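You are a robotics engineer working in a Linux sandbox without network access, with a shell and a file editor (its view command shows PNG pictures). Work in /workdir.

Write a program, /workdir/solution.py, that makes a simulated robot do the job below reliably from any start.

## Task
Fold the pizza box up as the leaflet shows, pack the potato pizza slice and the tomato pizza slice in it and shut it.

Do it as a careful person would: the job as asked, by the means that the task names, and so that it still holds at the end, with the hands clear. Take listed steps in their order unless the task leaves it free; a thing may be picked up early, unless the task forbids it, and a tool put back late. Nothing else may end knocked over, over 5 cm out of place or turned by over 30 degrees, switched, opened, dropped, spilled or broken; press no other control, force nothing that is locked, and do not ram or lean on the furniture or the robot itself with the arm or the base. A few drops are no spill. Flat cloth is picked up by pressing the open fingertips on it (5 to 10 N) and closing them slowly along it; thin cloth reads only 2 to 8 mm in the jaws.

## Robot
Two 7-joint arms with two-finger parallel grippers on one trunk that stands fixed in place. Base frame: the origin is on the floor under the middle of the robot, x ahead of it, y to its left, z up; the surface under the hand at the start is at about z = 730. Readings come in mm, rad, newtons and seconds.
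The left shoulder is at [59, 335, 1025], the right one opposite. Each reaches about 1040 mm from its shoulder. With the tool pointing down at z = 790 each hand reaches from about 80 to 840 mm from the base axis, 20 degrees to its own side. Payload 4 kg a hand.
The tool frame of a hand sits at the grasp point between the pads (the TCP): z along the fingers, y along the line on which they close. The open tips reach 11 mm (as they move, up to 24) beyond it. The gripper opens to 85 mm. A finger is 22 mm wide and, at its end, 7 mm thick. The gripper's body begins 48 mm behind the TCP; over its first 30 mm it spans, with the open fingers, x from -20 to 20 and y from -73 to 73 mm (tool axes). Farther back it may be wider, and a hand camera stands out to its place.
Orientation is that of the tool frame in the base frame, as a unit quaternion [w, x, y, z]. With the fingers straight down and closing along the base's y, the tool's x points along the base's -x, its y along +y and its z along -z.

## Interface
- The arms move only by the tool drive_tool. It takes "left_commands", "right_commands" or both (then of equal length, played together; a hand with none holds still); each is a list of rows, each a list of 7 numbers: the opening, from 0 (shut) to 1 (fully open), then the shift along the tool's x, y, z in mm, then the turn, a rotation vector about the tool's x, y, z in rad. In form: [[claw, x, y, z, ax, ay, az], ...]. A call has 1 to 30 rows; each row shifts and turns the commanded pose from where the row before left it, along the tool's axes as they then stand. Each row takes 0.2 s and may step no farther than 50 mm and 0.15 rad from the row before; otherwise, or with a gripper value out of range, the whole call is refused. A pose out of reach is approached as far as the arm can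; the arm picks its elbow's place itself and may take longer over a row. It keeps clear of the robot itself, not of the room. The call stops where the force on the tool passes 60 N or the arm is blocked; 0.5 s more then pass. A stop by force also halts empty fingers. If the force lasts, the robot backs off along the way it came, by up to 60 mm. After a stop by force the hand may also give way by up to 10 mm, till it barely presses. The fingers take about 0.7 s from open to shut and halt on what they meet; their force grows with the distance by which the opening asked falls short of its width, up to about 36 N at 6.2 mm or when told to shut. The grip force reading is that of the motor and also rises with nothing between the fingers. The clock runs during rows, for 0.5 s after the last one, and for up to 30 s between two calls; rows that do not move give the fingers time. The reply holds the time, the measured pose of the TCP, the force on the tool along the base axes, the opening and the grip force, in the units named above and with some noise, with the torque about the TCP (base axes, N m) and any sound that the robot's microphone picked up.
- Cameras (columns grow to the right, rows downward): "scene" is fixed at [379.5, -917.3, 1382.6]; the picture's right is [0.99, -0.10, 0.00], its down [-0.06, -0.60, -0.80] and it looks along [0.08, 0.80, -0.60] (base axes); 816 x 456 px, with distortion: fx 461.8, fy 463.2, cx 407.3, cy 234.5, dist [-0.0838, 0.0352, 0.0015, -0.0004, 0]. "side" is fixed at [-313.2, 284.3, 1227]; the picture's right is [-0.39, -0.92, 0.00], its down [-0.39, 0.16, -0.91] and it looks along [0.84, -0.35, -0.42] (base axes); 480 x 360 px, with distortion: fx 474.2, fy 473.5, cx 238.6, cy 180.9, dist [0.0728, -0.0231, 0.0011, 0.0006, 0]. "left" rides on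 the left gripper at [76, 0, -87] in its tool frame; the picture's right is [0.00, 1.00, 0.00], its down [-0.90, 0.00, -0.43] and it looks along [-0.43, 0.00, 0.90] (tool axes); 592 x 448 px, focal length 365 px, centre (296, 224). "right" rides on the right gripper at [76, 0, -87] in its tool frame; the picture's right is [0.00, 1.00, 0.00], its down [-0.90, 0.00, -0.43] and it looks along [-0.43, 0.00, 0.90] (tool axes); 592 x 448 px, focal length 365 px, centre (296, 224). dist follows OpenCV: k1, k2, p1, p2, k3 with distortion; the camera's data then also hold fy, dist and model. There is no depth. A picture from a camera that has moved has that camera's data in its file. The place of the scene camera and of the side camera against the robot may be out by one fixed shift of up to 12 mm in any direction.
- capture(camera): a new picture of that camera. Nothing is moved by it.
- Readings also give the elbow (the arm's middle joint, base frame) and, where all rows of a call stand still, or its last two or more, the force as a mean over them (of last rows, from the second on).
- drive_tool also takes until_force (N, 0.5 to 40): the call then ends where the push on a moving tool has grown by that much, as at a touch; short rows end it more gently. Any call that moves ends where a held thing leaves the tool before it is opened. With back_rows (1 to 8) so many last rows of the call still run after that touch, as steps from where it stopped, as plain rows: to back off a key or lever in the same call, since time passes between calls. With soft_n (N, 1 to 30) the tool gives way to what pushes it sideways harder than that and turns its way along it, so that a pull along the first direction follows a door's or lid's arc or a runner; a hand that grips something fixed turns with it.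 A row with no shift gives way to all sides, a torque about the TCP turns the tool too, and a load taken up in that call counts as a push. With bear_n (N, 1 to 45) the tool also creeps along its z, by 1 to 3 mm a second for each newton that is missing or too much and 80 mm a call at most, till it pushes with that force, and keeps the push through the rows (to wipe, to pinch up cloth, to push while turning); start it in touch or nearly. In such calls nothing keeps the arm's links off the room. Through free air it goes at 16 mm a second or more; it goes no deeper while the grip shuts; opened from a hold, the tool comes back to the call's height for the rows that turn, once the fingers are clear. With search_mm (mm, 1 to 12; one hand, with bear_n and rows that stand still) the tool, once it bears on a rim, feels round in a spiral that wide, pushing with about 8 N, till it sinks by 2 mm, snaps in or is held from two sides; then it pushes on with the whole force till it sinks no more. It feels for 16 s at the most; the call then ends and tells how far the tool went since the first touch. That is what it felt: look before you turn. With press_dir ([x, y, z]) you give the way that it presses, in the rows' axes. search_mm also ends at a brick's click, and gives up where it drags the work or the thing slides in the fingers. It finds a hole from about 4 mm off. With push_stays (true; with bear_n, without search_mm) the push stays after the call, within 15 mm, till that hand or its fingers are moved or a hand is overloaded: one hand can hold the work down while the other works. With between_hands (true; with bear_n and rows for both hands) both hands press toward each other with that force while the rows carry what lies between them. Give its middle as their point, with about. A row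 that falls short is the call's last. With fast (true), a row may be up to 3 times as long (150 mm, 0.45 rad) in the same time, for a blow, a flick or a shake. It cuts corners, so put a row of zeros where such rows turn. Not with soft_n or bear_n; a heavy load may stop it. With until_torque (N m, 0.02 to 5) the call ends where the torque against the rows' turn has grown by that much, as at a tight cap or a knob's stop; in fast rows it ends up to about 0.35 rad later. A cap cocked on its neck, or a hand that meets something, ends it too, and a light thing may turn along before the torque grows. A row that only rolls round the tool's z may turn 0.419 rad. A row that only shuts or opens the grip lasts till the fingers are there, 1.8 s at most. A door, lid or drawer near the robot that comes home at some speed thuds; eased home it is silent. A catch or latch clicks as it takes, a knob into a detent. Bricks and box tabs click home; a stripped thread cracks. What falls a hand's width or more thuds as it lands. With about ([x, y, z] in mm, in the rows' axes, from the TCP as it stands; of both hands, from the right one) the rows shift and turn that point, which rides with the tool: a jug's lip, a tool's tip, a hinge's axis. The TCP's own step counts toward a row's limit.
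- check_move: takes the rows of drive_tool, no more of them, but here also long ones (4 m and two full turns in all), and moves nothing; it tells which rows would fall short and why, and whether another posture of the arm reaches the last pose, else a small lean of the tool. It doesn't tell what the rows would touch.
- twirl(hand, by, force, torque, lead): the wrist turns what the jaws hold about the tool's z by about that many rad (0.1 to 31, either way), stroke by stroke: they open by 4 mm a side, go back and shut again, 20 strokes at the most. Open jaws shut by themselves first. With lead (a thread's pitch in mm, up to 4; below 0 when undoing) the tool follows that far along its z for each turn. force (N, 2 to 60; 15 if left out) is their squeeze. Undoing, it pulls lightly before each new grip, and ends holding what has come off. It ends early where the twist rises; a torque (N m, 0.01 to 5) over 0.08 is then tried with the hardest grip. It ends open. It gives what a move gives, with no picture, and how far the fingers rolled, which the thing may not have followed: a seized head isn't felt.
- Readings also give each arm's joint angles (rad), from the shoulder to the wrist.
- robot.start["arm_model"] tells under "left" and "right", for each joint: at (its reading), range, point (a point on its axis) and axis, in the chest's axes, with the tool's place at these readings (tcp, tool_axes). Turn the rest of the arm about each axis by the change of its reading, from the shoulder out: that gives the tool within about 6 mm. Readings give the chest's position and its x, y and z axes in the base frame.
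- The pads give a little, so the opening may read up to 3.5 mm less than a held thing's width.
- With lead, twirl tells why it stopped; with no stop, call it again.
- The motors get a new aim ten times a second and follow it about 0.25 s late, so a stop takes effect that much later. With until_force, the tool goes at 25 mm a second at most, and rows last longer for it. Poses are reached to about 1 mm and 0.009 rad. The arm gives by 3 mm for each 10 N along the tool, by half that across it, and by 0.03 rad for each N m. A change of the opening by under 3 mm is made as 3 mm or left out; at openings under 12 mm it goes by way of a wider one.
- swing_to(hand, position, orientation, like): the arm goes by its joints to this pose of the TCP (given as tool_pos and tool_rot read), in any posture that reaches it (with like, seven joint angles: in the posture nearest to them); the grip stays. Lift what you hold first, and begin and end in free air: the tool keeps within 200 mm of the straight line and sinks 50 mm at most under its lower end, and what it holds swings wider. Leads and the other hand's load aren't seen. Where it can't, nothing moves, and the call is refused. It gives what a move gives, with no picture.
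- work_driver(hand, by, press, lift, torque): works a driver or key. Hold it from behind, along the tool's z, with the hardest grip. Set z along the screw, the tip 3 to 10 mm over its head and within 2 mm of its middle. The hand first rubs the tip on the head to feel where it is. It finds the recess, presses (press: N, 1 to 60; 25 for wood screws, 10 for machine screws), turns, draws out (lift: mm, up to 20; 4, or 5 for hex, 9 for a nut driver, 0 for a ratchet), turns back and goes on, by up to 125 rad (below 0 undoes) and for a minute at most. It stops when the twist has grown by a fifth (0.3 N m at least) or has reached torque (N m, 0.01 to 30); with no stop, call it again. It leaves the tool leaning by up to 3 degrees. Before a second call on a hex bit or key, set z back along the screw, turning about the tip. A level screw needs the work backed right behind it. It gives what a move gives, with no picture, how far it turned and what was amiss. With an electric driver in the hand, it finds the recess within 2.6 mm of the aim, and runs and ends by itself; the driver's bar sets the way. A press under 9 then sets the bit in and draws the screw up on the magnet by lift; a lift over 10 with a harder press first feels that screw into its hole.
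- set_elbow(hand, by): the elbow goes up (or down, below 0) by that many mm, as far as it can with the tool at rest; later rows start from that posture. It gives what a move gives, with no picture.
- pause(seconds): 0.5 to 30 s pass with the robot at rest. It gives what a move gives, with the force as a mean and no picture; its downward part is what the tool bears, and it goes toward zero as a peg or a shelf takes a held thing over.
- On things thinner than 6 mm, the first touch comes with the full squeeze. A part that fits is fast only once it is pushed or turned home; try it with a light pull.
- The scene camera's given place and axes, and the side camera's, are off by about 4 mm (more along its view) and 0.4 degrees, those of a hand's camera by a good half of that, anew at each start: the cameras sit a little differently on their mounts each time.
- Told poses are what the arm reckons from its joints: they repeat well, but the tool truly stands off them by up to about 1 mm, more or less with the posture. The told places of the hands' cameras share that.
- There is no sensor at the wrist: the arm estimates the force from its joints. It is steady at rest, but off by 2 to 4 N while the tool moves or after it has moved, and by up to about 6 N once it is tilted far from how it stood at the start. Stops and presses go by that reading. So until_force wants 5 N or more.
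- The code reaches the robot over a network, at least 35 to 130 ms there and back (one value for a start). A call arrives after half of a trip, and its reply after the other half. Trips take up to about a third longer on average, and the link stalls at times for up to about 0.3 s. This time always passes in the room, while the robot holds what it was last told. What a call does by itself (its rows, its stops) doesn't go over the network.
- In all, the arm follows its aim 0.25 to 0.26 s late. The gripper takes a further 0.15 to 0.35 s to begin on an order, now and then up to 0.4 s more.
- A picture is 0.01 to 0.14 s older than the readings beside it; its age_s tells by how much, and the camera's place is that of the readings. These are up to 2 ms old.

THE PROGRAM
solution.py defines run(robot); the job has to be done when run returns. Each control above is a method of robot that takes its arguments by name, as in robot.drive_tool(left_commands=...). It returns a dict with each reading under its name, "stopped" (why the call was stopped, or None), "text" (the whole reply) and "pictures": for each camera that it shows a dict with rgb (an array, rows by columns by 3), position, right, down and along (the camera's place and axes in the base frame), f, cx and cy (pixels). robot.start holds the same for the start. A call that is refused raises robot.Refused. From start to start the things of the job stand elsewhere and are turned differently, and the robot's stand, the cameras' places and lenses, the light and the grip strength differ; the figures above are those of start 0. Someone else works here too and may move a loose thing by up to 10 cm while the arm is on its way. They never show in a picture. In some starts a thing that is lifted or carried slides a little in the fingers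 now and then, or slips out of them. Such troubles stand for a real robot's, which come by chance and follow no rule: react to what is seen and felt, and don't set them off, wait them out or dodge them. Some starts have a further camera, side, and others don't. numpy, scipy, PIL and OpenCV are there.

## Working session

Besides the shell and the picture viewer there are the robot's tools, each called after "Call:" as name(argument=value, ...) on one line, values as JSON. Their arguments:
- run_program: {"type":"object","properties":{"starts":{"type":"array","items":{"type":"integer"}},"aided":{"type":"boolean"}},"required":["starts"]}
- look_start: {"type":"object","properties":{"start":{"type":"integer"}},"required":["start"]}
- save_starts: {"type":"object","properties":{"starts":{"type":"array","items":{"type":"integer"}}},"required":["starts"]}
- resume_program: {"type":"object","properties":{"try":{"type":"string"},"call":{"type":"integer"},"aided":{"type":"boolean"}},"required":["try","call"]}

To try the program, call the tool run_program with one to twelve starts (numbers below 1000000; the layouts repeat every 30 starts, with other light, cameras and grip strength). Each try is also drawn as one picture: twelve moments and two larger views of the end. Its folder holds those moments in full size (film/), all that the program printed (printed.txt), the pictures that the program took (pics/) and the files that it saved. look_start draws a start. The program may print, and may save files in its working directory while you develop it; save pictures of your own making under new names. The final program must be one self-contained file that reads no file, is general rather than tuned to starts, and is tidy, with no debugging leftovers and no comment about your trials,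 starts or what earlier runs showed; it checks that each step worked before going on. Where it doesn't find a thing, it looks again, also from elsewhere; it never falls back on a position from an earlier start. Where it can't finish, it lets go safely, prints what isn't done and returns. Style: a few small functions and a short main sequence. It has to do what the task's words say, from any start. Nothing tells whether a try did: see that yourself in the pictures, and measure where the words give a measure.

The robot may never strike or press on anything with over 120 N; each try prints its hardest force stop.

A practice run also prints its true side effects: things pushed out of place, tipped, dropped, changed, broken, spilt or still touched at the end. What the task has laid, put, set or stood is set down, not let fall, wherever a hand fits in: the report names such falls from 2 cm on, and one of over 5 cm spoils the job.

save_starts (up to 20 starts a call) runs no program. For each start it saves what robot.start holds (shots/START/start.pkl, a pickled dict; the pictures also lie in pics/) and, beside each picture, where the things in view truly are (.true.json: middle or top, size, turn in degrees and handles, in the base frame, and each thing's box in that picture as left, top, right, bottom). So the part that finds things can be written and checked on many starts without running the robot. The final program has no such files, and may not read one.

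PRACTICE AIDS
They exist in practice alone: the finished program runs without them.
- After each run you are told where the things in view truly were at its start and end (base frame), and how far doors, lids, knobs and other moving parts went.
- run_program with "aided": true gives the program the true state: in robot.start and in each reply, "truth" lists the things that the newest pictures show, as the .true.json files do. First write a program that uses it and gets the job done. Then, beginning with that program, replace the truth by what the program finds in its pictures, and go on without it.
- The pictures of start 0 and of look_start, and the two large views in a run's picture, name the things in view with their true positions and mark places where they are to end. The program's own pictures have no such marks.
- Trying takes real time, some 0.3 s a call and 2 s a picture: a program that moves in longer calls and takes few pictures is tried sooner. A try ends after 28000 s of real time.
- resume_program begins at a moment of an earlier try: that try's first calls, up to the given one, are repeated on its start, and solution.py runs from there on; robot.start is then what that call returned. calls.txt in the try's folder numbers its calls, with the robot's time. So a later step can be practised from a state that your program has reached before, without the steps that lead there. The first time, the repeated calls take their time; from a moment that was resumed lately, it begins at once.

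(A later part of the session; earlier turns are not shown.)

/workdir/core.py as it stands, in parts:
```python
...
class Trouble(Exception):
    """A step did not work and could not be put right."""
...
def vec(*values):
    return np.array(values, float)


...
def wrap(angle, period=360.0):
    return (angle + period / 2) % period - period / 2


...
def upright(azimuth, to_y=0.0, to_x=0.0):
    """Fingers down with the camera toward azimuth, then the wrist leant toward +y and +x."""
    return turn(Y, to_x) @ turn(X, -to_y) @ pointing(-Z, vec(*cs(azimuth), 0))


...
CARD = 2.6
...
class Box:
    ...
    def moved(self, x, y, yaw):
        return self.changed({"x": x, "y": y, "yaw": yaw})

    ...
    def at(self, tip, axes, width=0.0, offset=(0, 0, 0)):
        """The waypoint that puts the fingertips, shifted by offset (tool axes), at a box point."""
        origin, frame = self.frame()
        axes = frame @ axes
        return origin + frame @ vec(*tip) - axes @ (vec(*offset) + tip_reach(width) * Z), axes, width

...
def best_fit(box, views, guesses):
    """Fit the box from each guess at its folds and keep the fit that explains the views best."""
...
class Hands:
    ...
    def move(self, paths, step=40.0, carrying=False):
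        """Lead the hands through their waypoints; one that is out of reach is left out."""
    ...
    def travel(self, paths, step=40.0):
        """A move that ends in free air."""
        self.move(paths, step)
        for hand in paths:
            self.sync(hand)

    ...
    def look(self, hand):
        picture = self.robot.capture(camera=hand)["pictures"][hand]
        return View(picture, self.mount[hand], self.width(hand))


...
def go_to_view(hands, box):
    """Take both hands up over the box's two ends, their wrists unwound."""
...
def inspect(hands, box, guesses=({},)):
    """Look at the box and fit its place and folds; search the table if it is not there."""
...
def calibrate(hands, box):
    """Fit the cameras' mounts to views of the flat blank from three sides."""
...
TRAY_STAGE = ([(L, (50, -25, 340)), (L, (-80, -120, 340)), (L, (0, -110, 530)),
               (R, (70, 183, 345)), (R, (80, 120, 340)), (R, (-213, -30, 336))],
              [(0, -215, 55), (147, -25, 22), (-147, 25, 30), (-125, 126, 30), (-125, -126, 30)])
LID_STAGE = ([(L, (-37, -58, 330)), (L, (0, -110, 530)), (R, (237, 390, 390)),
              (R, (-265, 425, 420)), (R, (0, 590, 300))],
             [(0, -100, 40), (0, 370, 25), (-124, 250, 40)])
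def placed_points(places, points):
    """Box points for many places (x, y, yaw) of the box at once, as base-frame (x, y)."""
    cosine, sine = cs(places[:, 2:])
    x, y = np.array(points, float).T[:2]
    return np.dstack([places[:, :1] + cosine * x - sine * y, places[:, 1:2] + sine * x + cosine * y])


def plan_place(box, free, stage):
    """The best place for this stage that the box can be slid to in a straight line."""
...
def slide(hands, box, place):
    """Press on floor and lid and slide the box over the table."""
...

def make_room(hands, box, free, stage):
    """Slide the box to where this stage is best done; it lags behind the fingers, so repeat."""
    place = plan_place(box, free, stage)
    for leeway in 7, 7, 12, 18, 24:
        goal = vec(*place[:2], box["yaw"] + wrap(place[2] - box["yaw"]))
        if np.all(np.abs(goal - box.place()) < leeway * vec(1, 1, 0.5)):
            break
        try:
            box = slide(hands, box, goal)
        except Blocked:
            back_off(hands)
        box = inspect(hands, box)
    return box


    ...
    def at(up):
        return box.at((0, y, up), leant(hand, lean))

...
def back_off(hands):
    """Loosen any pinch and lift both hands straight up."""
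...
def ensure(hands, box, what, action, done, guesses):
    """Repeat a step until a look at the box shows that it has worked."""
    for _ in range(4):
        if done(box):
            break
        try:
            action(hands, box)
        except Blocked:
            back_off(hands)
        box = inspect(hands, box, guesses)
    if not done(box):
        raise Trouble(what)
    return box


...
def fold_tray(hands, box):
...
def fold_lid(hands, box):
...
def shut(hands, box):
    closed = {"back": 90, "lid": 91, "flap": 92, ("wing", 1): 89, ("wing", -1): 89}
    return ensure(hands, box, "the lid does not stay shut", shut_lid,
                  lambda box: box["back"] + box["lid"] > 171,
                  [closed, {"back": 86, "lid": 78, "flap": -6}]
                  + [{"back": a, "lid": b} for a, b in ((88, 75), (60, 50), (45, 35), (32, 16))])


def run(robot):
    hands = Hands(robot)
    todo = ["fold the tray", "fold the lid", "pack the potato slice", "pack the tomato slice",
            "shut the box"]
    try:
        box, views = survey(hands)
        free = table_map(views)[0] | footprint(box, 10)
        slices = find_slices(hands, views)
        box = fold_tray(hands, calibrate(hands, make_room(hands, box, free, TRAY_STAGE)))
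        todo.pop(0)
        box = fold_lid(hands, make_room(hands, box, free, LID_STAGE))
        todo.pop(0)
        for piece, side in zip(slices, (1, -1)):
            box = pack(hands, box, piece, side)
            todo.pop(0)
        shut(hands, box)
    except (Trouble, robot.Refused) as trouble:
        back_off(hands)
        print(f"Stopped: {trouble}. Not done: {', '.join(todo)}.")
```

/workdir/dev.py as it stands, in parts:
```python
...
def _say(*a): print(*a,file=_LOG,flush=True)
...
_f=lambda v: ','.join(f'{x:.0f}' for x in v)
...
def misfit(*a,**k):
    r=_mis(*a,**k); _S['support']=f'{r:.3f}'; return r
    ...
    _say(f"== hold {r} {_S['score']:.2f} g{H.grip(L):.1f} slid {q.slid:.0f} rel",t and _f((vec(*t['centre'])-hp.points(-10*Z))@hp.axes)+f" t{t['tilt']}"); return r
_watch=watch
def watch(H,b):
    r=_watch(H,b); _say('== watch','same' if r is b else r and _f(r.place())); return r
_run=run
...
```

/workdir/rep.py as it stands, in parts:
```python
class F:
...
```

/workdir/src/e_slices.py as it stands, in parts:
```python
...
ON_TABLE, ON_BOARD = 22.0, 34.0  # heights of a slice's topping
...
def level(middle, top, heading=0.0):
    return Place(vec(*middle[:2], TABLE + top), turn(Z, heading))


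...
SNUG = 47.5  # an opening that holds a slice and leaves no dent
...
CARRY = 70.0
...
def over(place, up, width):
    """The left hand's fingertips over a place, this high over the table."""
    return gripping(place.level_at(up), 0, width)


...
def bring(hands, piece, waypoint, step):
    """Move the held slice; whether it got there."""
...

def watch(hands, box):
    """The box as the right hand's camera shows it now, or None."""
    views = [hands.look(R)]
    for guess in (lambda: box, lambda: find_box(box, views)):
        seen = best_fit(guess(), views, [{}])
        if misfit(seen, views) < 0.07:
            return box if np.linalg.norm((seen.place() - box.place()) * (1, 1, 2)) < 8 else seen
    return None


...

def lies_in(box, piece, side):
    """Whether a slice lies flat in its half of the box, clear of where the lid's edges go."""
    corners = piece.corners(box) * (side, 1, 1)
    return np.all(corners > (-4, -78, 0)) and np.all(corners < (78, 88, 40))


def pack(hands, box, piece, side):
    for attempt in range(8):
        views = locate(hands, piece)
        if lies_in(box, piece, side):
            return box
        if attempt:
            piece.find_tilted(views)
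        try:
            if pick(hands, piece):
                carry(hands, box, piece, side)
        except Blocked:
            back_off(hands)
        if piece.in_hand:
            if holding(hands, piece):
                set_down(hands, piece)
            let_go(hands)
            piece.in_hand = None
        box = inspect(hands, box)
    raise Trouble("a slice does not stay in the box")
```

```bash
cd /workdir && cp -r src src_v3 && cat rep.py && python3 - <<'E'
from rep import F
c=F('c2_look')
c('''def make_room(hands, box, free, stage):
    """Slide the box to where this stage is best done; it lags behind the fingers, so repeat."""
    place = plan_place(box, free, stage)
    for leeway''','''def tow(hands, box, place):
    """Take the tray by its front wall and slide it over the table."""
    def astride(box, up, width):
        return box.at((0, -88, up), upright(180, 0, 30), width)

    target = box.moved(*place)
    hands.travel({L: [astride(box, 130, 40), astride(box, 36, 40)]}, 25)
    hands.move({L: [astride(box, 36, 0)] * 6 + [astride(target, 36, 0)]}, 10)
    hands.travel({L: [astride(target, 36, 40)] * 4 + [astride(target, 130, 40)]}, 25)
    return target


def move_box(hands, box, place):
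    """Slide the box to a place; it lags behind the fingers, so repeat."""
    for leeway''')
c('''            box = slide(hands, box, goal)
        except Blocked:
            back_off(hands)
        box = inspect(hands, box)
    return box
''','''            box = (tow if box["back"] > 15 else slide)(hands, box, goal)
        except Blocked:
            back_off(hands)
        box = inspect(hands, box)
    return box


def review(hands, box, guesses=({},)):
    """Inspect the box after a step; while it is open, bring it back if it has been moved far."""
    seen = inspect(hands, box, guesses)
    x, y, yaw = seen.place() - box.place()
    if seen["back"] + seen["lid"] < 90 and (np.hypot(x, y) > 40 or abs(wrap(yaw)) > 15):
        return move_box(hands, seen, box.place())
    return seen
''')
e=F('e_slices')
s=open('src/e_slices.py').read()
a=s.index('def watch(hands, box):'); b=s.index('def lies_in(')
e(s[a:b],'''def still_there(hands, box):
    """Whether the right hand's camera shows the box where it was."""
    views = [hands.look(R)]
    seen = best_fit(box, views, [{}])
    return misfit(seen, views) < 0.07 and np.linalg.norm((seen.place() - box.place()) * (1, 1, 2)) < 8


def carry(hands, box, piece, side):
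    """Bring the held slice in over the front wall; its half becomes its place if the box is there."""
    entry, slot = (level(middle, CARD + ON_TABLE, box["yaw"] + 270) for middle in
                   placed_points(box.place()[None], [(35 * side, -130), (35 * side, 3)])[0])
    if (all(bring(hands, piece, over(place, CARRY, SNUG), 25) for place in (entry, slot))
            and still_there(hands, box)):
        piece.place = slot


''')
e('''        box = inspect(hands, box)
    raise Trouble("a slice does not''','''        box = review(hands, box)
    raise Trouble("a slice does not''')
m=F('f_main')
m("box = inspect(hands, box, guesses)","box = review(hands, box, guesses)")
m('''        box = fold_tray(hands, calibrate(hands, make_room(hands, box, free, TRAY_STAGE)))
        todo.pop(0)
        box = fold_lid(hands, make_room(hands, box, free, LID_STAGE))
''','''        box = move_box(hands, box, plan_place(box, free, TRAY_STAGE))
        box = fold_tray(hands, calibrate(hands, box))
        todo.pop(0)
        box = fold_lid(hands, move_box(hands, box, plan_place(box, free, LID_STAGE)))
''')
d=open('dev.py').read()
d=d.replace('''_watch=watch
def watch(H,b):
    r=_watch(H,b); _say('== watch','same' if r is b else r and _f(r.place())); return r''','''_watch=still_there
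def still_there(H,b):
    r=_watch(H,b); _say('== watch','same' if r else 'MOVED',_S['support']); return r''')
open('dev.py','w').write(d)
E
cat > x12.py <<'E'

def resume(H,box,free,slices):
    try:
        box = pack(H, box, slices[1], -1)
        shut(H, box)
    except Trouble as t: _say('TROUBLE',t)
E
./build x12.py; grep -n 'call 338\|call 347' runs/087_start129/log.txt | cut -c1-100
```

```text
class F:
    def __init__(s,n): s.p=f'/workdir/src/{n}.py'; s.s=open(s.p).read()
    def __call__(s,a,b):
        assert s.s.count(a)==1,(s.s.count(a),a); s.s=s.s.replace(a,b); open(s.p,'w').write(s.s)
    def fn(s,name,text):
        "replace a top-level function"
        import re
        m=re.search(rf'^def {name}\(.*?(?=^\n\n\S|\Z)',s.s,re.S|re.M); assert m,name
        s.s=s.s[:m.start()]+text.strip('\n')+'\n'+s.s[m.end():]; open(s.p,'w').write(s.s)
1398 core.py
282:== inspect call 338 pic 90 real 1641 at 486,-228,170 mis 0.005 err -0,-1,-0 :: front=91/89 top=8
291:== inspect call 347 pic 95 real 1755 at 485,-229,170 mis 0.005 err -1,-2,-0 :: front=90/89 top=8
```

Call:
resume_program(try="087_start129", call=338, aided=true)

```text
start 129: the program ran to its end; ended at 847 s after 64 calls; force stops 0; side effects: none; picture: runs/088_start129/film.png
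truly, at the start (base frame, mm): pizza box middle [538.0, -248.0, 731.0], turned 144.0 degrees; potato pizza slice middle [588.0, 200.0, 754.0], turned -124.0 degrees; pizza box inside top [537.0, -249.0, 733.0], turned 144.0 degrees; tomato pizza slice middle [535.0, 128.0, 754.0], turned -129.0 degrees; small serving board middle [562.0, 164.0, 736.0], turned -126.0 degrees; pizza box back wall middle [469.0, -342.0, 731.0], turned to -0.0 degrees (shut 90.0, open 0.0); pizza box left back ear middle [560.0, -407.0, 731.0], turned to 0.0 degrees (shut 90.0, open 0.0); pizza box left side middle [628.0, -314.0, 731.0], turned to -0.0 degrees (shut 90.0, open 0.0); pizza box right back ear middle [380.0, -276.0, 731.0], turned to 0.0 degrees (shut 90.0, open 0.0); pizza box right side middle [448.0, -182.0, 731.0], turned to 0.0 degrees (shut 90.0, open 0.0); pizza box lid middle [404.0, -432.0, 731.0], turned to -0.0 degrees (shut 90.0, open 0.0); pizza box left lid wing middle [484.0, -495.0, 731.0], turned to 0.0 degrees (shut 90.0, open 0.0); pizza box front wall middle [607.0, -153.0, 731.0], turned to -0.0 degrees (shut 90.0, open 0.0); pizza box right lid wing middle [320.0, -375.0, 731.0], turned to 0.0 degrees (shut 90.0, open 0.0); pizza box left front ear middle [698.0, -219.0, 731.0], turned to -0.0 degrees (shut 90.0, open 0.0); pizza box wall top middle [624.0, -130.0, 731.0], turned to -0.0 degrees (shut 90.0, open 0.0)
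truly, at the end (base frame, mm): pizza box middle [490.0, -230.0, 731.0], turned 170.0 degrees; potato pizza slice middle [454.0, -224.0, 745.0], turned -11.0 degrees; pizza box inside top [489.0, -232.0, 733.0], turned 170.0 degrees; tomato pizza slice middle [523.0, -238.0, 745.0], turned -9.0 degrees; pizza box wall top middle [505.0, -143.0, 782.0], turned to 87.4 degrees (shut 90.0, open 0.0); pizza box front wall middle [506.0, -139.0, 757.0], turned to 89.5 degrees (shut 90.0, open 0.0); pizza box inner wall middle [505.0, -146.0, 757.0], turned to 92.7 degrees (shut 90.0, open 0.0); pizza box lid flap middle [504.0, -150.0, 755.0], turned to 85.2 degrees (shut 90.0, open 0.0); pizza box right front ear middle [449.0, -133.0, 757.0], turned to 89.6 degrees (shut 90.0, open 0.0); pizza box left front ear middle [562.0, -153.0, 757.0], turned to 89.6 degrees (shut 90.0, open 0.0); pizza box lid middle [489.0, -236.0, 779.0], turned to 93.6 degrees (shut 90.0, open 0.0); pizza box right lid wing middle [408.0, -219.0, 759.0], turned to 87.9 degrees (shut 90.0, open 0.0); pizza box left lid wing middle [571.0, -248.0, 759.0], turned to 87.9 degrees (shut 90.0, open 0.0); pizza box right side middle [404.0, -215.0, 757.0], turned to 89.5 degrees (shut 90.0, open 0.0); pizza box left side middle [575.0, -245.0, 757.0], turned to 89.5 degrees (shut 90.0, open 0.0); pizza box back wall middle [474.0, -321.0, 757.0], turned to 88.3 degrees (shut 90.0, open 0.0)
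truly, parts that move: pizza box back wall turns from 90 (shut) to 0 (open) degrees: -0 at the start, -1.3 to 90.5 on the way, 88.3 at the end; pizza box left back ear turns from 90 (shut) to 0 (open) degrees: 0 at the start, -16.2 to 164 on the way, 89.5 at the end; pizza box left side turns from 90 (shut) to 0 (open) degrees: -0 at the start, -0 to 142.4 on the way, 89.5 at the end; pizza box right back ear turns from 90 (shut) to 0 (open) degrees: 0 at the start, -12.5 to 163.1 on the way, 89.5 at the end; pizza box right side turns from 90 (shut) to 0 (open) degrees: 0 at the start, 0 to 140.8 on the way, 89.5 at the end; pizza box lid turns from 90 (shut) to 0 (open) degrees: -0 at the start, -0.4 to 93.6 on the way, 93.6 at the end; pizza box left lid wing turns from 90 (shut) to 0 (open) degrees: 0 at the start, -0.6 to 146.7 on the way, 87.9 at the end; pizza box front wall turns from 90 (shut) to 0 (open) degrees: -0 at the start, -0.3 to 90.6 on the way, 89.5 at the end
```

```bash
cd /workdir && ./sl 088 | cut -c1-110 | head -40; cat > x13.py <<'E'

def resume(H,box,free,slices):
    def upset(box,d):
        moved=tow(H,box,box.place()+d); _say('#### UPSET',d); go_to_view(H,box)
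        return review(H,box)
    try:
        box=upset(box,vec(20,-97,-20))
        box = pack(H, box, slices[0], 1)
        box=upset(box,vec(80,55,20))
        box = pack(H, box, slices[1], -1)
        box=upset(box,vec(-30,-95,20))
        shut(H, box)
    except Trouble as t: _say('TROUBLE',t)
E
./build x13.py; grep '== inspect' runs/082_start126/log.txt | cut -c1-80 | tail -6
```

```text
# runs/088_start129/log.txt
resumed /workdir/runs/087_start129/state.pkl
== find pic 2 call 4 0.81 tom at 528,-8,22,-175,0,0 err -2,-2,-2,-2
[730] pick:3 L(-4,-223,48) w68.0 
== find pic 3 call 6 0.47 tom at 603,5,22,-172,0,0 err -7,-1,-2,0
== inspect call 9 pic 5 real 1490 at 485,-229,170 mis 0.005 err -0,-2,-0
   ! left hand OOR: row 3 (row 3: joint 4 at its end ; short by 23.0 mm and 0.0 rad)
== find pic 7 call 14 0.75 tom at 618,8,22,-172,0,0 err 0,-1,-2,0
== find pic 7 call 14 0.79 tom at 618,8,22,-172,-5,0 err -1,-2,-2,0
   (tilted, 32s)
[771] pick:3 L(-93,-256,49) w68.4 
== find pic 8 call 16 0.79 tom at 618,10,22,-172,-5,0 err -1,0,-2,0
[773] pick:9 L(-88,-257,3) w68.4 
[775] pick:11 L(-89,-257,3) w57.6 g0.5 
[776] pick:11 L(-89,-257,3) w48.4 g1.8 
[778] pick:13 L(-90,-258,70) w48.1 g1.0 
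== hold True 0.94 g1.0 slid 2 rel 2,1,-0 t5
[781] <genexpr>:0 L(-36,-130,69) w48.1 g1.3 
[783] <genexpr>:0 L(-34,3,70) w48.1 g1.2 
== hold True 0.72 g1.2 slid 0 rel 2,-1,0 t5
[784] set_down:3 L(-35,3,70) w48.1 g1.0 
[786] set_down:4 L(-35,3,33) w48.1 g1.3 
== hold True 0.60 g1.3 slid 0 rel 2,-1,-0 t5
[787] set_down:5 L(-36,2,9) w48.1 g1.8 
[790] let_go:2 L(-35,2,128) e(0,-0,-2) F(0,-0,-1) w57.2 g0.1 
== inspect call 34 pic 15 real 1617 at 489,-229,170 mis 0.005 err 0,-2,0
   ! left hand OOR: row 3 (row 3: joint 4 at its end ; short by 10.0 mm and 0.0 rad)
== find pic 17 call 39 0.99 tom at 521,-238,22,-100,0,0 err -2,0,-5,-1
[808] lower_lid:4 L(-0,-116,38) w40.3 g0.0 R(0,285,98) 
[809] lower_lid:7 L(-0,-103,37) w40.3 g0.0 R(-0,271,116) 
[817] lower_lid:9 R(0,45,81) | -0,0,0 back=90 lid=58
[820] lower_lid:12 R(-0,67,58) w76.3 | -1,-1,0 lid=56
[822] lower_lid:14 R(-0,65,55) w73.6 | -1,-1,0 lid=62
[823] tuck_flap:12 L(0,-138,140) w40.3 g0.1 
[826] tuck_flap:13 L(-1,-80,98) w40.9 g1.0 | -1,-1,0 back=87 lid=67 flap=102
[826] tuck_flap:16 L(-1,-81,91) w40.3 g0.1 R(-0,65,54) w73.6 | -1,-1,0 lid=69
[827] tuck_flap:16 L(-1,-84,83) w40.3 g0.1 R(-0,65,52) w73.6 | -1,-1,0 lid=72 flap=99
[828] tuck_flap:16 L(-0,-85,75) w40.3 g0.0 R(-0,64,52) e(-0,1,3) F(-1,3,6) w71.3 | -1,-1,0 lid=76
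[829] tuck_flap:16 L(-1,-85,68) w40.3 g0.1 R(-0,64,50) e(-0,0,3) F(1,3,6) w71.3 | -1,-1,0 lid=78
[830] tuck_flap:16 L(-1,-86,60) w40.3 g0.1 R(-0,63,49) e(-0,0,3) F(2,2,5) w71.3 | -1,-1,0 lid=81
1398 core.py
== inspect call 196 pic 38 real 841 at 433,-206,175 mis 0.003 err 1,1,0 :: front
== inspect call 208 pic 40 real 898 at 434,-208,174 mis 0.003 err 1,-1,-0 :: fro
== inspect call 229 pic 49 real 974 at 430,-206,175 mis 0.003 err 0,-0,0 :: fron
== inspect call 248 pic 58 real 1045 at 430,-206,175 mis 0.003 err 0,-0,0 :: fro
== inspect call 289 pic 77 real 1213 at 433,-206,174 mis 0.003 err 1,0,1 :: fron
== inspect call 316 pic 80 real 1326 at 435,-200,175 mis 0.005 err 2,0,-1 :: fro
```

Call:
resume_program(try="082_start126", call=208, aided=true)

```text
start 126: the program ran to its end; ended at 1060 s after 273 calls; force stops 0; side effects: none; picture: runs/089_start126/film.png
truly, at the start (base frame, mm): pizza box middle [377.0, -134.0, 731.0], turned 169.0 degrees; potato pizza slice middle [356.0, 158.0, 754.0], turned 47.0 degrees; pizza box inside top [377.0, -135.0, 733.0], turned 169.0 degrees; tomato pizza slice middle [420.0, 221.0, 754.0], turned 42.0 degrees; pizza box left side middle [487.0, -154.0, 731.0], turned to 0.0 degrees (shut 90.0, open 0.0); small serving board middle [388.0, 190.0, 736.0], turned 45.0 degrees; pizza box left front ear middle [508.0, -39.0, 731.0], turned to -0.0 degrees (shut 90.0, open 0.0); pizza box front wall middle [399.0, -19.0, 731.0], turned to -0.0 degrees (shut 90.0, open 0.0); pizza box leaflet middle [698.0, -151.0, 863.0], turned -83.0 degrees; pizza box wall top middle [404.0, 9.0, 731.0], turned to -0.0 degrees (shut 90.0, open 0.0); pizza box left back ear middle [465.0, -268.0, 731.0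], turned to 0.0 degrees (shut 90.0, open 0.0); pizza box back wall middle [355.0, -248.0, 731.0], turned to -0.0 degrees (shut 90.0, open 0.0); pizza box inner wall middle [409.0, 37.0, 731.0], turned to 0.0 degrees (shut 90.0, open 0.0); pizza box right side middle [267.0, -113.0, 731.0], turned to 0.0 degrees (shut 90.0, open 0.0); pizza box right front ear middle [289.0, 3.0, 731.0], turned to -0.0 degrees (shut 90.0, open 0.0); pizza box right back ear middle [246.0, -227.0, 731.0], turned to 0.0 degrees (shut 90.0, open 0.0)
truly, at the end (base frame, mm): pizza box middle [431.0, -209.0, 731.0], turned 174.0 degrees; potato pizza slice middle [397.0, -212.0, 745.0], turned 174.0 degrees; pizza box inside top [431.0, -211.0, 733.0], turned 174.0 degrees; tomato pizza slice middle [466.0, -217.0, 745.0], turned 174.0 degrees; pizza box wall top middle [440.0, -121.0, 782.0], turned to 79.9 degrees (shut 90.0, open 0.0); pizza box inner wall middle [439.0, -125.0, 758.0], turned to 99.1 degrees (shut 90.0, open 0.0); pizza box front wall middle [440.0, -118.0, 757.0], turned to 89.5 degrees (shut 90.0, open 0.0); pizza box lid flap middle [439.0, -130.0, 754.0], turned to 85.2 degrees (shut 90.0, open 0.0); pizza box lid middle [431.0, -216.0, 778.0], turned to 94.6 degrees (shut 90.0, open 0.0); pizza box left lid wing middle [513.0, -222.0, 759.0], turned to 87.9 degrees (shut 90.0, open 0.0); pizza box left side middle [518.0, -218.0, 757.0], turned to 89.6 degrees (shut 90.0, open 0.0); pizza box right lid wing middle [348.0, -206.0, 759.0], turned to 87.9 degrees (shut 90.0, open 0.0); pizza box right side middle [345.0, -201.0, 757.0], turned to 89.6 degrees (shut 90.0, open 0.0); pizza box back wall middle [422.0, -302.0, 757.0], turned to 87.6 degrees (shut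 90.0, open 0.0); pizza box right back ear middle [364.0, -292.0, 757.0], turned to 89.5 degrees (shut 90.0, open 0.0); pizza box leaflet middle [706.0, -148.0, 863.0], turned -82.0 degrees
truly, parts that move: pizza box left side turns from 90 (shut) to 0 (open) degrees: 0 at the start, 0 to 89.6 on the way, 89.6 at the end; pizza box left front ear turns from 90 (shut) to 0 (open) degrees: -0 at the start, -0 to 89.6 on the way, 89.6 at the end; pizza box front wall turns from 90 (shut) to 0 (open) degrees: -0 at the start, -0 to 89.7 on the way, 89.5 at the end; pizza box wall top turns from 90 (shut) to 0 (open) degrees: -0 at the start, -0 to 91.9 on the way, 79.9 at the end; pizza box left back ear turns from 90 (shut) to 0 (open) degrees: 0 at the start, 0 to 90 on the way, 89.5 at the end; pizza box back wall turns from 90 (shut) to 0 (open) degrees: -0 at the start, -0 to 90.5 on the way, 87.6 at the end; pizza box inner wall turns from 90 (shut) to 0 (open) degrees: 0 at the start, 0 to 99.1 on the way, 99.1 at the end; pizza box right side turns from 90 (shut) to 0 (open) degrees: 0 at the start, 0 to 89.6 on the way, 89.6 at the end
```

```bash
cd /workdir; grep -E 'tow|UPSET|== inspect|watch|!|sweeps' runs/089_start126/log.txt | sed -E 's/ ::.*//' | cut -c1-130 | grep -v 'sweeps' | head -70
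```

```text
[474] tow:6 L(1,-88,36) w40.0 | 1,-1,-0 s-=89 s+=89 e-+=88 e++=88 front=89 top=92 inner=87 back=26 lid=15 w-=87 w+=87 flap=59
[478] tow:7 L(-60,12,36) w9.5 | -29,95,-20
[480] tow:8 L(-59,11,129) w40.3 g0.1 | -29,95,-20 top=90 inner=89
#### UPSET [ 20. -97. -20.]
== inspect call 25 pic 12 real 105 at 453,-306,154 mis 0.003 err 1,-1,-0
[535] tow:6 L(-0,-87,37) w40.0 | 1,-1,-0
[539] tow:7 L(91,-162,36) w9.5 | 61,-79,20
[541] tow:8 L(92,-162,130) w40.3 g0.0 | 61,-79,20 top=88
== inspect call 31 pic 14 real 134 at 434,-209,174 mis 0.003 err 1,-1,-0
   ! stopped in row 14 (left hand): the held thing left the tool
== inspect call 50 pic 23 real 197 at 433,-208,174 mis 0.003 err 0,-0,-0
   ! stopped in row 1 (left hand): the held thing left the tool
== inspect call 72 pic 32 real 296 at 433,-208,174 mis 0.003 err 0,-0,-0
== watch same 0.005
== inspect call 96 pic 42 real 410 at 433,-208,174 mis 0.003 err 1,-0,-0
[693] tow:6 L(-2,-88,35) w39.6 | 1,-0,-0
[696] tow:7 L(-43,-146,36) w9.5 | -72,-62,20 inner=93
[698] tow:8 L(-43,-145,130) w40.3 g0.0 | -73,-62,20 top=86
#### UPSET [80. 55. 20.]
== inspect call 125 pic 56 real 544 at 514,-154,194 mis 0.038 err 1,-1,0
[749] tow:6 L(0,-88,37) w40.0 | 1,-1,0
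[753] tow:7 L(62,-50,35) w9.5 | 93,34,-20
[755] tow:8 L(62,-51,130) w40.3 g0.2 | 93,34,-20
== inspect call 131 pic 58 real 570 at 432,-209,174 mis 0.003 err 1,0,-0
   ! stopped in row 17 (left hand): the held thing left the tool
== inspect call 150 pic 67 real 632 at 432,-209,174 mis 0.003 err 1,0,-0
== inspect call 171 pic 76 real 723 at 432,-209,174 mis 0.003 err 1,0,-0
   ! stopped in row 3 (left hand): the held thing left the tool
== watch same 0.005
== inspect call 196 pic 86 real 825 at 432,-209,174 mis 0.003 err 1,0,-0
[902] tow:6 L(-1,-88,35) w40.3 g0.1 | 1,0,-0
[907] tow:7 L(51,15,37) w9.5 | 21,99,20 top=84 inner=97
[909] tow:8 L(51,15,131) w40.3 g0.0 | 21,99,20
#### UPSET [-30. -95.  20.]
== inspect call 243 pic 110 real 1004 at 401,-306,194 mis 0.003 err 0,-1,-0
[1006] tow:6 L(1,-88,36) w40.0 | 0,-1,-0
[1010] tow:7 L(-83,-169,36) w9.5 | -53,-87,-20 top=82 inner=99
[1012] tow:8 L(-83,-170,130) w40.3 g0.0 | -52,-86,-20
== inspect call 249 pic 112 real 1032 at 432,-210,174 mis 0.003 err 1,0,-0
   ! stopped in row 4 (right hand): the held thing left the tool
== inspect call 273 pic 114 real 1140 at 432,-209,175 mis 0.005 err 1,0,-1
```

```bash
cd /workdir && sed -n '/call 31 pic 14/,/call 196 pic/p' runs/089_start126/log.txt | grep -v -E 'go_to_vie|sweeps|from_near|tow:|let_go|pick:(3|9|11)' | sed -E 's/ ::.*//' | cut -c1-120
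```

```text
== inspect call 31 pic 14 real 134 at 434,-209,174 mis 0.003 err 1,-1,-0
== find pic 16 call 35 0.92 pot at 360,158,34,-42,0,0 err -3,-3,-2,1
== find pic 17 call 37 0.77 pot at 360,158,34,-42,0,0 err -3,-3,-2,1
[565] pick:13 L(109,-357,71) w47.5 g1.0 | 1,-1,-0
== hold True 0.80 g1.0 slid 0 rel -4,-0,-1 t0
   ! stopped in row 14 (left hand): the held thing left the tool
[569] <genexpr>:0 L(45,-162,70) w47.2 g0.1 | 1,-1,-0
== hold False 0.18 g0.1 slid 0 rel 24,24,-67 t0
== hold False 0.18 g0.1 slid 0 rel 24,24,-67 t0
== inspect call 50 pic 23 real 197 at 433,-208,174 mis 0.003 err 0,-0,-0
== find pic 25 call 54 0.75 pot at 391,-9,22,49,0,0 err -1,-2,-2,2
== find pic 25 call 54 0.85 pot at 391,-9,22,49,0,0 err -1,-2,-2,2
   (tilted, 28s)
== find pic 26 call 56 0.76 pot at 391,-9,22,49,0,0 err -1,-2,-2,2
   ! stopped in row 1 (left hand): the held thing left the tool
[617] pick:13 L(63,-195,70) w48.1 g0.2 | 0,-0,-0
== hold True 0.79 g0.2 slid 12 rel -1,-0,-12 t0
== hold True 0.82 g0.2 slid 12 rel -1,-0,-13 t0
[619] set_down:3 L(61,-194,69) w48.4 g1.0 | 0,-0,-0
[620] set_down:4 L(62,-195,42) w48.1 g0.1 | 0,-0,-0
== hold True 0.59 g0.1 slid 16 rel -1,-1,-20 t4
[622] set_down:5 L(62,-194,22) w48.4 g1.9 | 0,-0,-0
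== inspect call 72 pic 32 real 296 at 433,-208,174 mis 0.003 err 0,-0,-0
== find pic 34 call 76 0.86 pot at 394,-3,22,49,0,0 err -2,-2,-2,1
== find pic 34 call 76 0.86 pot at 394,-3,22,49,0,0 err -2,-2,-2,1
   (tilted, 21s)
== find pic 35 call 78 0.71 pot at 392,-1,22,49,0,0 err -2,-4,-2,1
[666] pick:13 L(62,-203,71) w47.5 g1.4 | 0,-0,-0
== hold True 0.81 g1.4 slid 2 rel -3,-0,-1 t0
[668] <genexpr>:0 L(34,-130,70) w47.5 g0.6 | 0,-0,-0
[669] <genexpr>:0 L(36,3,70) w47.5 g0.8 | 0,-0,-0
== watch same 0.005
== hold True 0.69 g0.8 slid 2 rel -3,0,-2 t0
[671] set_down:3 L(35,3,70) w47.5 g1.3 | 0,-0,-0
[672] set_down:4 L(35,2,34) w47.5 g0.8 | 0,-0,-0
== hold True 0.64 g0.8 slid 2 rel -3,1,-1 t0
[674] set_down:5 L(34,3,9) w47.5 g0.5 | 0,-0,-0
== inspect call 96 pic 42 real 410 at 433,-208,174 mis 0.003 err 1,-0,-0
== find pic 44 call 100 0.85 pot at 396,-210,22,84,0,0 err -1,-2,-5,0
#### UPSET [80. 55. 20.]
== inspect call 125 pic 56 real 544 at 514,-154,194 mis 0.038 err 1,-1,0
== inspect call 131 pic 58 real 570 at 432,-209,174 mis 0.003 err 1,0,-0
== find pic 60 call 135 1.11 tom at 422,222,34,132,0,0 err -1,-2,-2,0
== find pic 61 call 137 1.08 tom at 422,222,34,132,0,0 err -1,-2,-2,0
[780] pick:13 L(52,-428,70) w46.4 g1.7 | 1,0,-0
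== hold True 0.86 g1.7 slid 2 rel -1,-0,-0 t0
   ! stopped in row 17 (left hand): the held thing left the tool
[784] <genexpr>:0 L(-35,-131,69) w46.1 g0.0 | 1,0,-0
== hold False 0.18 g0.0 slid 2 rel 41,14,-66 t0
== hold False 0.17 g0.0 slid 2 rel 41,14,-66 t0
== inspect call 150 pic 67 real 632 at 432,-209,174 mis 0.003 err 1,0,-0
== find pic 69 call 154 0.79 tom at 468,-38,22,-114,0,0 err 0,-2,-2,1
== find pic 69 call 154 0.83 tom at 468,-38,22,-114,0,-5 err 0,-3,-2,1
   (tilted, 20s)
== find pic 70 call 156 0.84 tom at 468,-38,22,-114,0,-5 err 0,-3,-2,1
[826] pick:13 L(-19,-174,69) w48.1 g1.2 | 1,0,-0
== hold True 0.62 g1.2 slid 6 rel -0,-0,-5 t1
== hold True 0.61 g1.2 slid 6 rel -0,-0,-5 t1
[828] set_down:3 L(-19,-173,71) w48.1 g1.5 | 1,0,-0
[829] set_down:4 L(-20,-173,36) w48.1 g1.3 | 1,0,-0
== hold True 0.78 g1.3 slid 4 rel 0,-0,-4 t5
[831] set_down:5 L(-19,-173,9) w48.1 g1.4 | 1,0,-0
== inspect call 171 pic 76 real 723 at 432,-209,174 mis 0.003 err 1,0,-0
== find pic 78 call 175 0.96 tom at 466,-37,22,-114,0,0 err -1,-2,-2,0
== find pic 78 call 175 0.96 tom at 466,-37,22,-114,0,-5 err -1,-3,-2,0
   (tilted, 21s)
== find pic 79 call 177 0.90 tom at 466,-37,22,-114,0,-5 err -1,-3,-2,0
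   ! stopped in row 3 (left hand): the held thing left the tool
[876] pick:13 L(-17,-174,70) w48.1 g1.0 | 1,0,-0
== hold True 0.65 g1.0 slid 4 rel -2,-1,-5 t1
[877] <genexpr>:0 L(-35,-130,70) w48.1 g1.2 | 1,0,-0
[879] <genexpr>:0 L(-34,2,69) w48.1 g1.1 | 1,0,-0
== watch same 0.005
== hold True 0.65 g1.1 slid 2 rel -2,1,-4 t1
[880] set_down:3 L(-35,4,71) w48.1 g1.5 | 1,0,-0
[882] set_down:4 L(-35,3,34) w48.1 g0.9 | 1,0,-0
== hold True 0.67 g0.9 slid 4 rel -1,0,-5 t1
[884] set_down:5 L(-35,3,11) w48.1 g1.3 | 1,0,-0
== inspect call 196 pic 86 real 825 at 432,-209,174 mis 0.003 err 1,0,-0
```

```bash
cd /workdir && grep -H -o -E 'w4[0-9]\.[0-9] g[0-9.]+' runs/0[0-6]*/log.txt 2>/dev/null | awk -F'[:wg ]+' '{print}' | sed -E 's/runs.([0-9]+)_start([0-9]+).log.txt:/\1 \2 /' | awk '$3!~/w4[0-1]\./ {k=$1" "substr($3,1,3); n[k]++; g=substr($4,2); s[k]+=g; if(g>m[k])m[k]=g} END{for(k in n) printf "%s n%d mean %.1f max %.1f\n",k,n[k],s[k]/n[k],m[k]}' | sort | head -50; grep -l -i 'dent' runs/*/printed.txt runs/*/calls.txt 2>/dev/null | head; grep -h 'SNUG =' runs/*/solution.py | sort | uniq -c; for x in x1 x2 x3 x4 x5 x6 x7 x8 x9; do echo "--$x"; grep -n -i -E 'snug|dent|4[0-9]\b' $x.py | head -5 | cut -c1-200; done
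```

```text
048 w44 n6 mean 4.1 max 4.8
048 w45 n25 mean 3.3 max 5.2
048 w46 n19 mean 1.7 max 2.5
049 w42 n1 mean 0.3 max 0.3
049 w43 n1 mean 1.7 max 1.7
050 w48 n2 mean 1.4 max 1.4
051 w47 n1 mean 2.8 max 2.8
051 w48 n1 mean 1.7 max 1.7
052 w42 n7 mean 1.5 max 2.4
052 w43 n1 mean 1.7 max 1.7
052 w44 n6 mean 3.4 max 3.5
052 w45 n5 mean 1.7 max 2.3
052 w46 n8 mean 2.3 max 2.8
052 w48 n1 mean 1.1 max 1.1
052 w49 n3 mean 1.0 max 1.4
053 w42 n23 mean 0.1 max 0.2
053 w43 n7 mean 0.0 max 0.1
053 w45 n10 mean 0.1 max 0.2
053 w48 n24 mean 0.1 max 0.2
054 w42 n7 mean 4.0 max 5.3
054 w43 n10 mean 3.7 max 5.0
054 w45 n4 mean 2.9 max 3.2
054 w46 n11 mean 2.3 max 3.1
054 w48 n6 mean 1.7 max 2.8
054 w49 n1 mean 1.5 max 1.5
055 w45 n7 mean 3.2 max 3.8
055 w46 n7 mean 1.4 max 1.9
055 w48 n1 mean 1.3 max 1.3
055 w49 n1 mean 0.9 max 0.9
056 w42 n6 mean 1.7 max 3.3
056 w45 n7 mean 2.5 max 3.2
056 w46 n22 mean 2.2 max 3.3
056 w49 n2 mean 0.9 max 0.9
061 w43 n2 mean 13.4 max 25.0
061 w44 n8 mean 9.5 max 25.7
062 w42 n1 mean 0.1 max 0.1
064 w42 n9 mean 1.0 max 1.8
064 w43 n8 mean 2.1 max 2.5
064 w44 n12 mean 3.3 max 4.2
064 w45 n49 mean 2.5 max 4.3
064 w46 n78 mean 2.2 max 3.3
064 w48 n1 mean 1.1 max 1.1
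064 w49 n15 mean 0.9 max 1.4
065 w44 n31 mean 2.7 max 3.7
065 w45 n56 mean 2.3 max 4.0
065 w46 n145 mean 1.8 max 5.4
065 w47 n3 mean 2.0 max 3.8
065 w48 n11 mean 3.4 max 4.7
065 w49 n15 mean 1.5 max 9.4
066 w42 n8 mean 1.1 max 1.9
     66 SNUG = 46.0  # an opening that holds a slice and leaves no dent
     59 SNUG = 47.5  # an opening that holds a slice and leaves no dent
--x1
--x2
25:            if trial(hands,box,sx,pre,46)>4: break
--x3
11:PLAN={11:(15,[52,48.5,45.3,42.1]),2:(21,[52,48.5,45.3,42.1]),1:(21,[52,48.5,45.3,42.1,38.9]),13:(21,[52,48.5,45.3,42.1,38.9,35.7]),20:(15,[52,48.5,45.3,42.1]),3:(15,[52,48.5]),5:(21,[52,48.5]),9:(1
20:    H.move({L:[at(46,68),at(z,68)]},12)
--x4
9:    H.travel({hand:[box.at((140,-25,150),upright(180))]})
11:    ANG=(3, 3, *range(6, 34, 3), 38, 44, 50, 54)
--x5
--x6
2:    position, axes = H.pose(L); tip = position + tip_reach(SNUG) * axes[:, 2]
16:        H.travel({L:[over(q,home[3],CARRY,SNUG)]},25); _hs(H,piece,'away')
17:        H.travel({L:[over(home,home[3],CARRY,SNUG)]},25); _hs(H,piece,'back')
20:            H.travel({L:[over(home,home[3],CARRY,SNUG)]},25); _hs(H,piece,'empty')
--x7
9:    for force,m,k in ((32,0,.3),(32,0,.6),(32,.3,.6),(32,.3,.3),(32,.3,.6),(32,.5,.6),(32,.3,.45),(32,.3,.45),(32,.3,.45),(32,.3,.45)):
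18:            if abs(wrap(azimuth_of(B.T@H.pose(R)[1])))>20: H.travel({R:[box.at((-140,25,150),upright(a)) for a in (180,270,0)]})
21:            H.move({R:[fin(58,-1.5)]*3+[fin(40,-1.5)]},4.5)
--x8
8:        for i in range(40):
10:            r=ask(47.5,1,1.0*(-1)**(i+1)); o+=[f(r)]
--x9
```

```bash
cd /workdir && python3 - <<'E'
from rep import F
c=F('c2_look')
c("[astride(box, 36, 0)] * 6 + [astride(target, 36, 0)]","[astride(box, 36, 7)] * 6 + [astride(target, 36, 7)]")
E
./build final; cp solution.py final_v3.py; awk 'length>105' solution.py | wc -l; grep -n -E 'print\(|open\(|pickle|truth' solution.py
```

```text
1398 core.py
5
368:def footprint(box, margin=0.0):
384:        inside, near = (footprint(trial, margin)[:2 * half + 1, :2 * half + 1].astype(np.float32)
1385:        free = table_map(views)[0] | footprint(box, 10)
1398:        print(f"Stopped: {trouble}. Not done: {', '.join(todo)}.")
```

Call:
run_program(starts=[138,139,140,141,142,143,144,145,146,147,148,149])

```text
start 138: the program ran to its end; ended at 613 s after 294 calls; force stops 0; side effects: none; picture: runs/090_start138/film.png
truly, at the start (base frame, mm): pizza box middle [440.0, -202.0, 731.0], turned 153.0 degrees; potato pizza slice middle [494.0, 188.0, 754.0], turned -118.0 degrees; pizza box inside top [439.0, -204.0, 733.0], turned 153.0 degrees; tomato pizza slice middle [449.0, 110.0, 754.0], turned -123.0 degrees; small serving board middle [472.0, 149.0, 736.0], turned -120.0 degrees; pizza box left side middle [540.0, -253.0, 731.0], turned to 0.0 degrees (shut 90.0, open 0.0); pizza box inner wall middle [517.0, -48.0, 731.0], turned to 0.0 degrees (shut 90.0, open 0.0); pizza box left back ear middle [487.0, -356.0, 731.0], turned to 0.0 degrees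 (shut 90.0, open 0.0); pizza box back wall middle [387.0, -307.0, 731.0], turned to -0.0 degrees (shut 90.0, open 0.0); pizza box wall top middle [505.0, -73.0, 731.0], turned to -0.0 degrees (shut 90.0, open 0.0); pizza box right front ear middle [393.0, -47.0, 731.0], turned to -0.0 degrees (shut 90.0, open 0.0); pizza box left front ear middle [592.0, -147.0, 731.0], turned to -0.0 degrees (shut 90.0, open 0.0); pizza box front wall middle [492.0, -98.0, 731.0], turned to -0.0 degrees (shut 90.0, open 0.0); pizza box right side middle [340.0, -152.0, 731.0], turned to 0.0 degrees (shut 90.0, open 0.0); pizza box leaflet middle [742.0, -213.0, 863.0], turned -111.0 degrees; pizza box right back ear middle [288.0, -256.0, 731.0], turned to 0.0 degrees (shut 90.0, open 0.0)
truly, at the end (base frame, mm): pizza box middle [442.0, -213.0, 731.0], turned 173.0 degrees; potato pizza slice middle [406.0, -211.0, 745.0], turned -8.0 degrees; pizza box inside top [441.0, -215.0, 733.0], turned 173.0 degrees; tomato pizza slice middle [476.0, -223.0, 745.0], turned -7.0 degrees; pizza box wall top middle [453.0, -126.0, 782.0], turned to 79.3 degrees (shut 90.0, open 0.0); pizza box inner wall middle [452.0, -129.0, 758.0], turned to 99.8 degrees (shut 90.0, open 0.0); pizza box front wall middle [453.0, -122.0, 757.0], turned to 89.5 degrees (shut 90.0, open 0.0); pizza box lid flap middle [452.0, -134.0, 754.0], turned to 85.1 degrees (shut 90.0, open 0.0); pizza box left front ear middle [510.0, -133.0, 757.0], turned to 89.6 degrees (shut 90.0, open 0.0); pizza box right front ear middle [396.0, -118.0, 757.0], turned to 89.6 degrees (shut 90.0, open 0.0); pizza box lid middle [441.0, -220.0, 778.0], turned to 94.6 degrees (shut 90.0, open 0.0); pizza box left lid wing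 middle [523.0, -228.0, 759.0], turned to 87.9 degrees (shut 90.0, open 0.0); pizza box right lid wing middle [359.0, -207.0, 759.0], turned to 87.9 degrees (shut 90.0, open 0.0); pizza box left side middle [528.0, -224.0, 757.0], turned to 89.6 degrees (shut 90.0, open 0.0); pizza box right side middle [356.0, -202.0, 757.0], turned to 89.6 degrees (shut 90.0, open 0.0); pizza box back wall middle [430.0, -305.0, 757.0], turned to 87.6 degrees (shut 90.0, open 0.0)
truly, parts that move: pizza box left side turns from 90 (shut) to 0 (open) degrees: 0 at the start, 0 to 142.3 on the way, 89.6 at the end; pizza box inner wall turns from 90 (shut) to 0 (open) degrees: 0 at the start, 0 to 151 on the way, 99.8 at the end; pizza box left back ear turns from 90 (shut) to 0 (open) degrees: 0 at the start, -15.7 to 164.1 on the way, 89.7 at the end; pizza box back wall turns from 90 (shut) to 0 (open) degrees: -0 at the start, -1.1 to 90.5 on the way, 87.6 at the end; pizza box wall top turns from 90 (shut) to 0 (open) degrees: -0 at the start, -1.2 to 81.7 on the way, 79.3 at the end; pizza box right front ear turns from 90 (shut) to 0 (open) degrees: -0 at the start, -16.6 to 162.7 on the way, 89.6 at the end; pizza box left front ear turns from 90 (shut) to 0 (open) degrees: -0 at the start, -15.8 to 163.9 on the way, 89.6 at the end; pizza box front wall turns from 90 (shut) to 0 (open) degrees: -0 at the start, -0.3 to 90.6 on the way, 89.5 at the end

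start 139: the program ran to its end; ended at 598 s after 290 calls; force stops 0; side effects: none; picture: runs/090_start139/film.png
truly, at the start (base frame, mm): pizza box middle [390.0, -151.0, 731.0], turned 172.0 degrees; potato pizza slice middle [475.0, 126.0, 754.0], turned 112.0 degrees; pizza box inside top [390.0, -152.0, 733.0], turned 172.0 degrees; tomato pizza slice middle [444.0, 211.0, 754.0], turned 107.0 degrees; pizza box leaflet middle [658.0, -316.0, 863.0], turned -84.0 degrees; pizza box left side middle [501.0, -167.0, 731.0], turned to 0.0 degrees (shut 90.0, open 0.0); small serving board middle [459.0, 168.0, 736.0], turned 110.0 degrees; pizza box left front ear middle [518.0, -51.0, 731.0], turned to -0.0 degrees (shut 90.0, open 0.0); pizza box left back ear middle [484.0, -282.0, 731.0], turned to 0.0 degrees (shut 90.0, open 0.0); pizza box front wall middle [407.0, -35.0, 731.0], turned to -0.0 degrees (shut 90.0, open 0.0); pizza box back wall middle [373.0, -266.0, 731.0], turned to -0.0 degrees (shut 90.0, open 0.0); pizza box wall top middle [411.0, -7.0, 731.0], turned to -0.0 degrees (shut 90.0, open 0.0); pizza box inner wall middle [415.0, 21.0, 731.0], turned to 0.0 degrees (shut 90.0, open 0.0); pizza box left lid wing middle [457.0, -394.0, 731.0], turned to 0.0 degrees (shut 90.0, open 0.0); pizza box right side middle [280.0, -134.0, 731.0], turned to 0.0 degrees (shut 90.0, open 0.0); pizza box lid middle [357.0, -376.0, 731.0], turned to 0.0 degrees (shut 90.0, open 0.0)
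truly, at the end (base frame, mm): pizza box middle [393.0, -299.0, 731.0], turned 176.0 degrees; potato pizza slice middle [356.0, -301.0, 745.0], turned 176.0 degrees; pizza box inside top [393.0, -301.0, 733.0], turned 176.0 degrees; tomato pizza slice middle [427.0, -305.0, 745.0], turned 176.0 degrees; pizza box wall top middle [400.0, -211.0, 782.0], turned to 88.4 degrees (shut 90.0, open 0.0); pizza box front wall middle [400.0, -207.0, 757.0], turned to 89.4 degrees (shut 90.0, open 0.0); pizza box inner wall middle [399.0, -215.0, 757.0], turned to 90.9 degrees (shut 90.0, open 0.0); pizza box lid flap middle [399.0, -219.0, 754.0], turned to 85.0 degrees (shut 90.0, open 0.0); pizza box left front ear middle [457.0, -215.0, 757.0], turned to 89.6 degrees (shut 90.0, open 0.0); pizza box right front ear middle [343.0, -206.0, 757.0], turned to 89.6 degrees (shut 90.0, open 0.0); pizza box lid middle [392.0, -306.0, 778.0], turned to 94.6 degrees (shut 90.0, open 0.0); pizza box left lid wing middle [475.0, -310.0, 759.0], turned to 87.9 degrees (shut 90.0, open 0.0); pizza box right lid wing middle [310.0, -297.0, 759.0], turned to 87.9 degrees (shut 90.0, open 0.0); pizza box left side middle [479.0, -306.0, 757.0], turned to 89.6 degrees (shut 90.0, open 0.0); pizza box right side middle [307.0, -292.0, 757.0], turned to 89.6 degrees (shut 90.0, open 0.0); pizza box back wall middle [386.0, -391.0, 757.0], turned to 87.6 degrees (shut 90.0, open 0.0)
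truly, parts that move: pizza box left side turns from 90 (shut) to 0 (open) degrees: 0 at the start, 0 to 143.3 on the way, 89.6 at the end; pizza box left front ear turns from 90 (shut) to 0 (open) degrees: -0 at the start, -18.2 to 160.1 on the way, 89.6 at the end; pizza box left back ear turns from 90 (shut) to 0 (open) degrees: 0 at the start, -18.1 to 162.1 on the way, 89.6 at the end; pizza box front wall turns from 90 (shut) to 0 (open) degrees: -0 at the start, -0.3 to 90.7 on the way, 89.4 at the end; pizza box back wall turns from 90 (shut) to 0 (open) degrees: -0 at the start, -1 to 90.6 on the way, 87.6 at the end; pizza box wall top turns from 90 (shut) to 0 (open) degrees: -0 at the start, -1 to 91.5 on the way, 88.4 at the end; pizza box inner wall turns from 90 (shut) to 0 (open) degrees: 0 at the start, 0 to 151.5 on the way, 90.9 at the end; pizza box left lid wing turns from 90 (shut) to 0 (open) degrees: 0 at the start, 0 to 143.4 on the way, 87.9 at the end

start 140: the program ran to its end; ended at 458 s after 211 calls; force stops 0; side effects: none; picture: runs/090_start140/film.png
truly, at the start (base frame, mm): pizza box middle [463.0, -88.0, 731.0], turned -167.0 degrees; potato pizza slice middle [658.0, 297.0, 754.0], turned -146.0 degrees; pizza box inside top [463.0, -90.0, 733.0], turned -167.0 degrees; tomato pizza slice middle [582.0, 248.0, 754.0], turned -151.0 degrees; small serving board middle [620.0, 272.0, 736.0], turned -148.0 degrees; pizza box back wall middle [489.0, -202.0, 731.0], turned to -0.0 degrees (shut 90.0, open 0.0); pizza box left back ear middle [598.0, -177.0, 731.0], turned to 0.0 degrees (shut 90.0, open 0.0); pizza box left side middle [572.0, -64.0, 731.0], turned to 0.0 degrees (shut 90.0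, open 0.0); pizza box right back ear middle [380.0, -226.0, 731.0], turned to 0.0 degrees (shut 90.0, open 0.0); pizza box lid middle [514.0, -311.0, 731.0], turned to 0.0 degrees (shut 90.0, open 0.0); pizza box left lid wing middle [613.0, -292.0, 731.0], turned to 0.0 degrees (shut 90.0, open 0.0); pizza box right side middle [354.0, -113.0, 731.0], turned to 0.0 degrees (shut 90.0, open 0.0); pizza box leaflet middle [813.0, -159.0, 863.0], turned -95.0 degrees; pizza box front wall middle [437.0, 26.0, 731.0], turned to -0.0 degrees (shut 90.0, open 0.0); pizza box left front ear middle [546.0, 51.0, 731.0], turned to -0.0 degrees (shut 90.0, open 0.0); pizza box right lid wing middle [415.0, -337.0, 731.0], turned to 0.0 degrees (shut 90.0, open 0.0)
truly, at the end (base frame, mm): pizza box middle [472.0, -91.0, 731.0], turned -168.0 degrees; potato pizza slice middle [658.0, 297.0, 754.0], turned -146.0 degrees; pizza box inside top [472.0, -93.0, 733.0], turned -168.0 degrees; tomato pizza slice middle [582.0, 248.0, 754.0], turned -151.0 degrees; pizza box inner wall middle [449.0, 16.0, 794.0], turned to 79.4 degrees (shut 90.0, open 0.0); pizza box wall top middle [446.0, 30.0, 774.0], turned to 1.4 degrees (shut 90.0, open 0.0); pizza box right front ear middle [389.0, -18.0, 764.0], turned to 87.0 degrees (shut 90.0, open 0.0); pizza box left front ear middle [517.0, 11.0, 764.0], turned to 85.2 degrees (shut 90.0, open 0.0); pizza box left back ear middle [559.0, -173.0, 763.0], turned to 69.5 degrees (shut 90.0, open 0.0); pizza box right back ear middle [425.0, -193.0, 764.0], turned to 87.4 degrees (shut 90.0, open 0.0); pizza box front wall middle [449.0, 13.0, 751.0], turned to 52.0 degrees (shut 90.0, open 0.0); pizza box back wall middle [496.0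, -206.0, 731.0], turned to 0.0 degrees (shut 90.0, open 0.0); pizza box right side middle [380.0, -111.0, 756.0], turned to 72.9 degrees (shut 90.0, open 0.0); pizza box left side middle [563.0, -72.0, 756.0], turned to 73.2 degrees (shut 90.0, open 0.0); pizza box lid middle [520.0, -315.0, 731.0], turned to -0.0 degrees (shut 90.0, open 0.0); pizza box left lid wing middle [619.0, -297.0, 732.0], turned to 0.1 degrees (shut 90.0, open 0.0)
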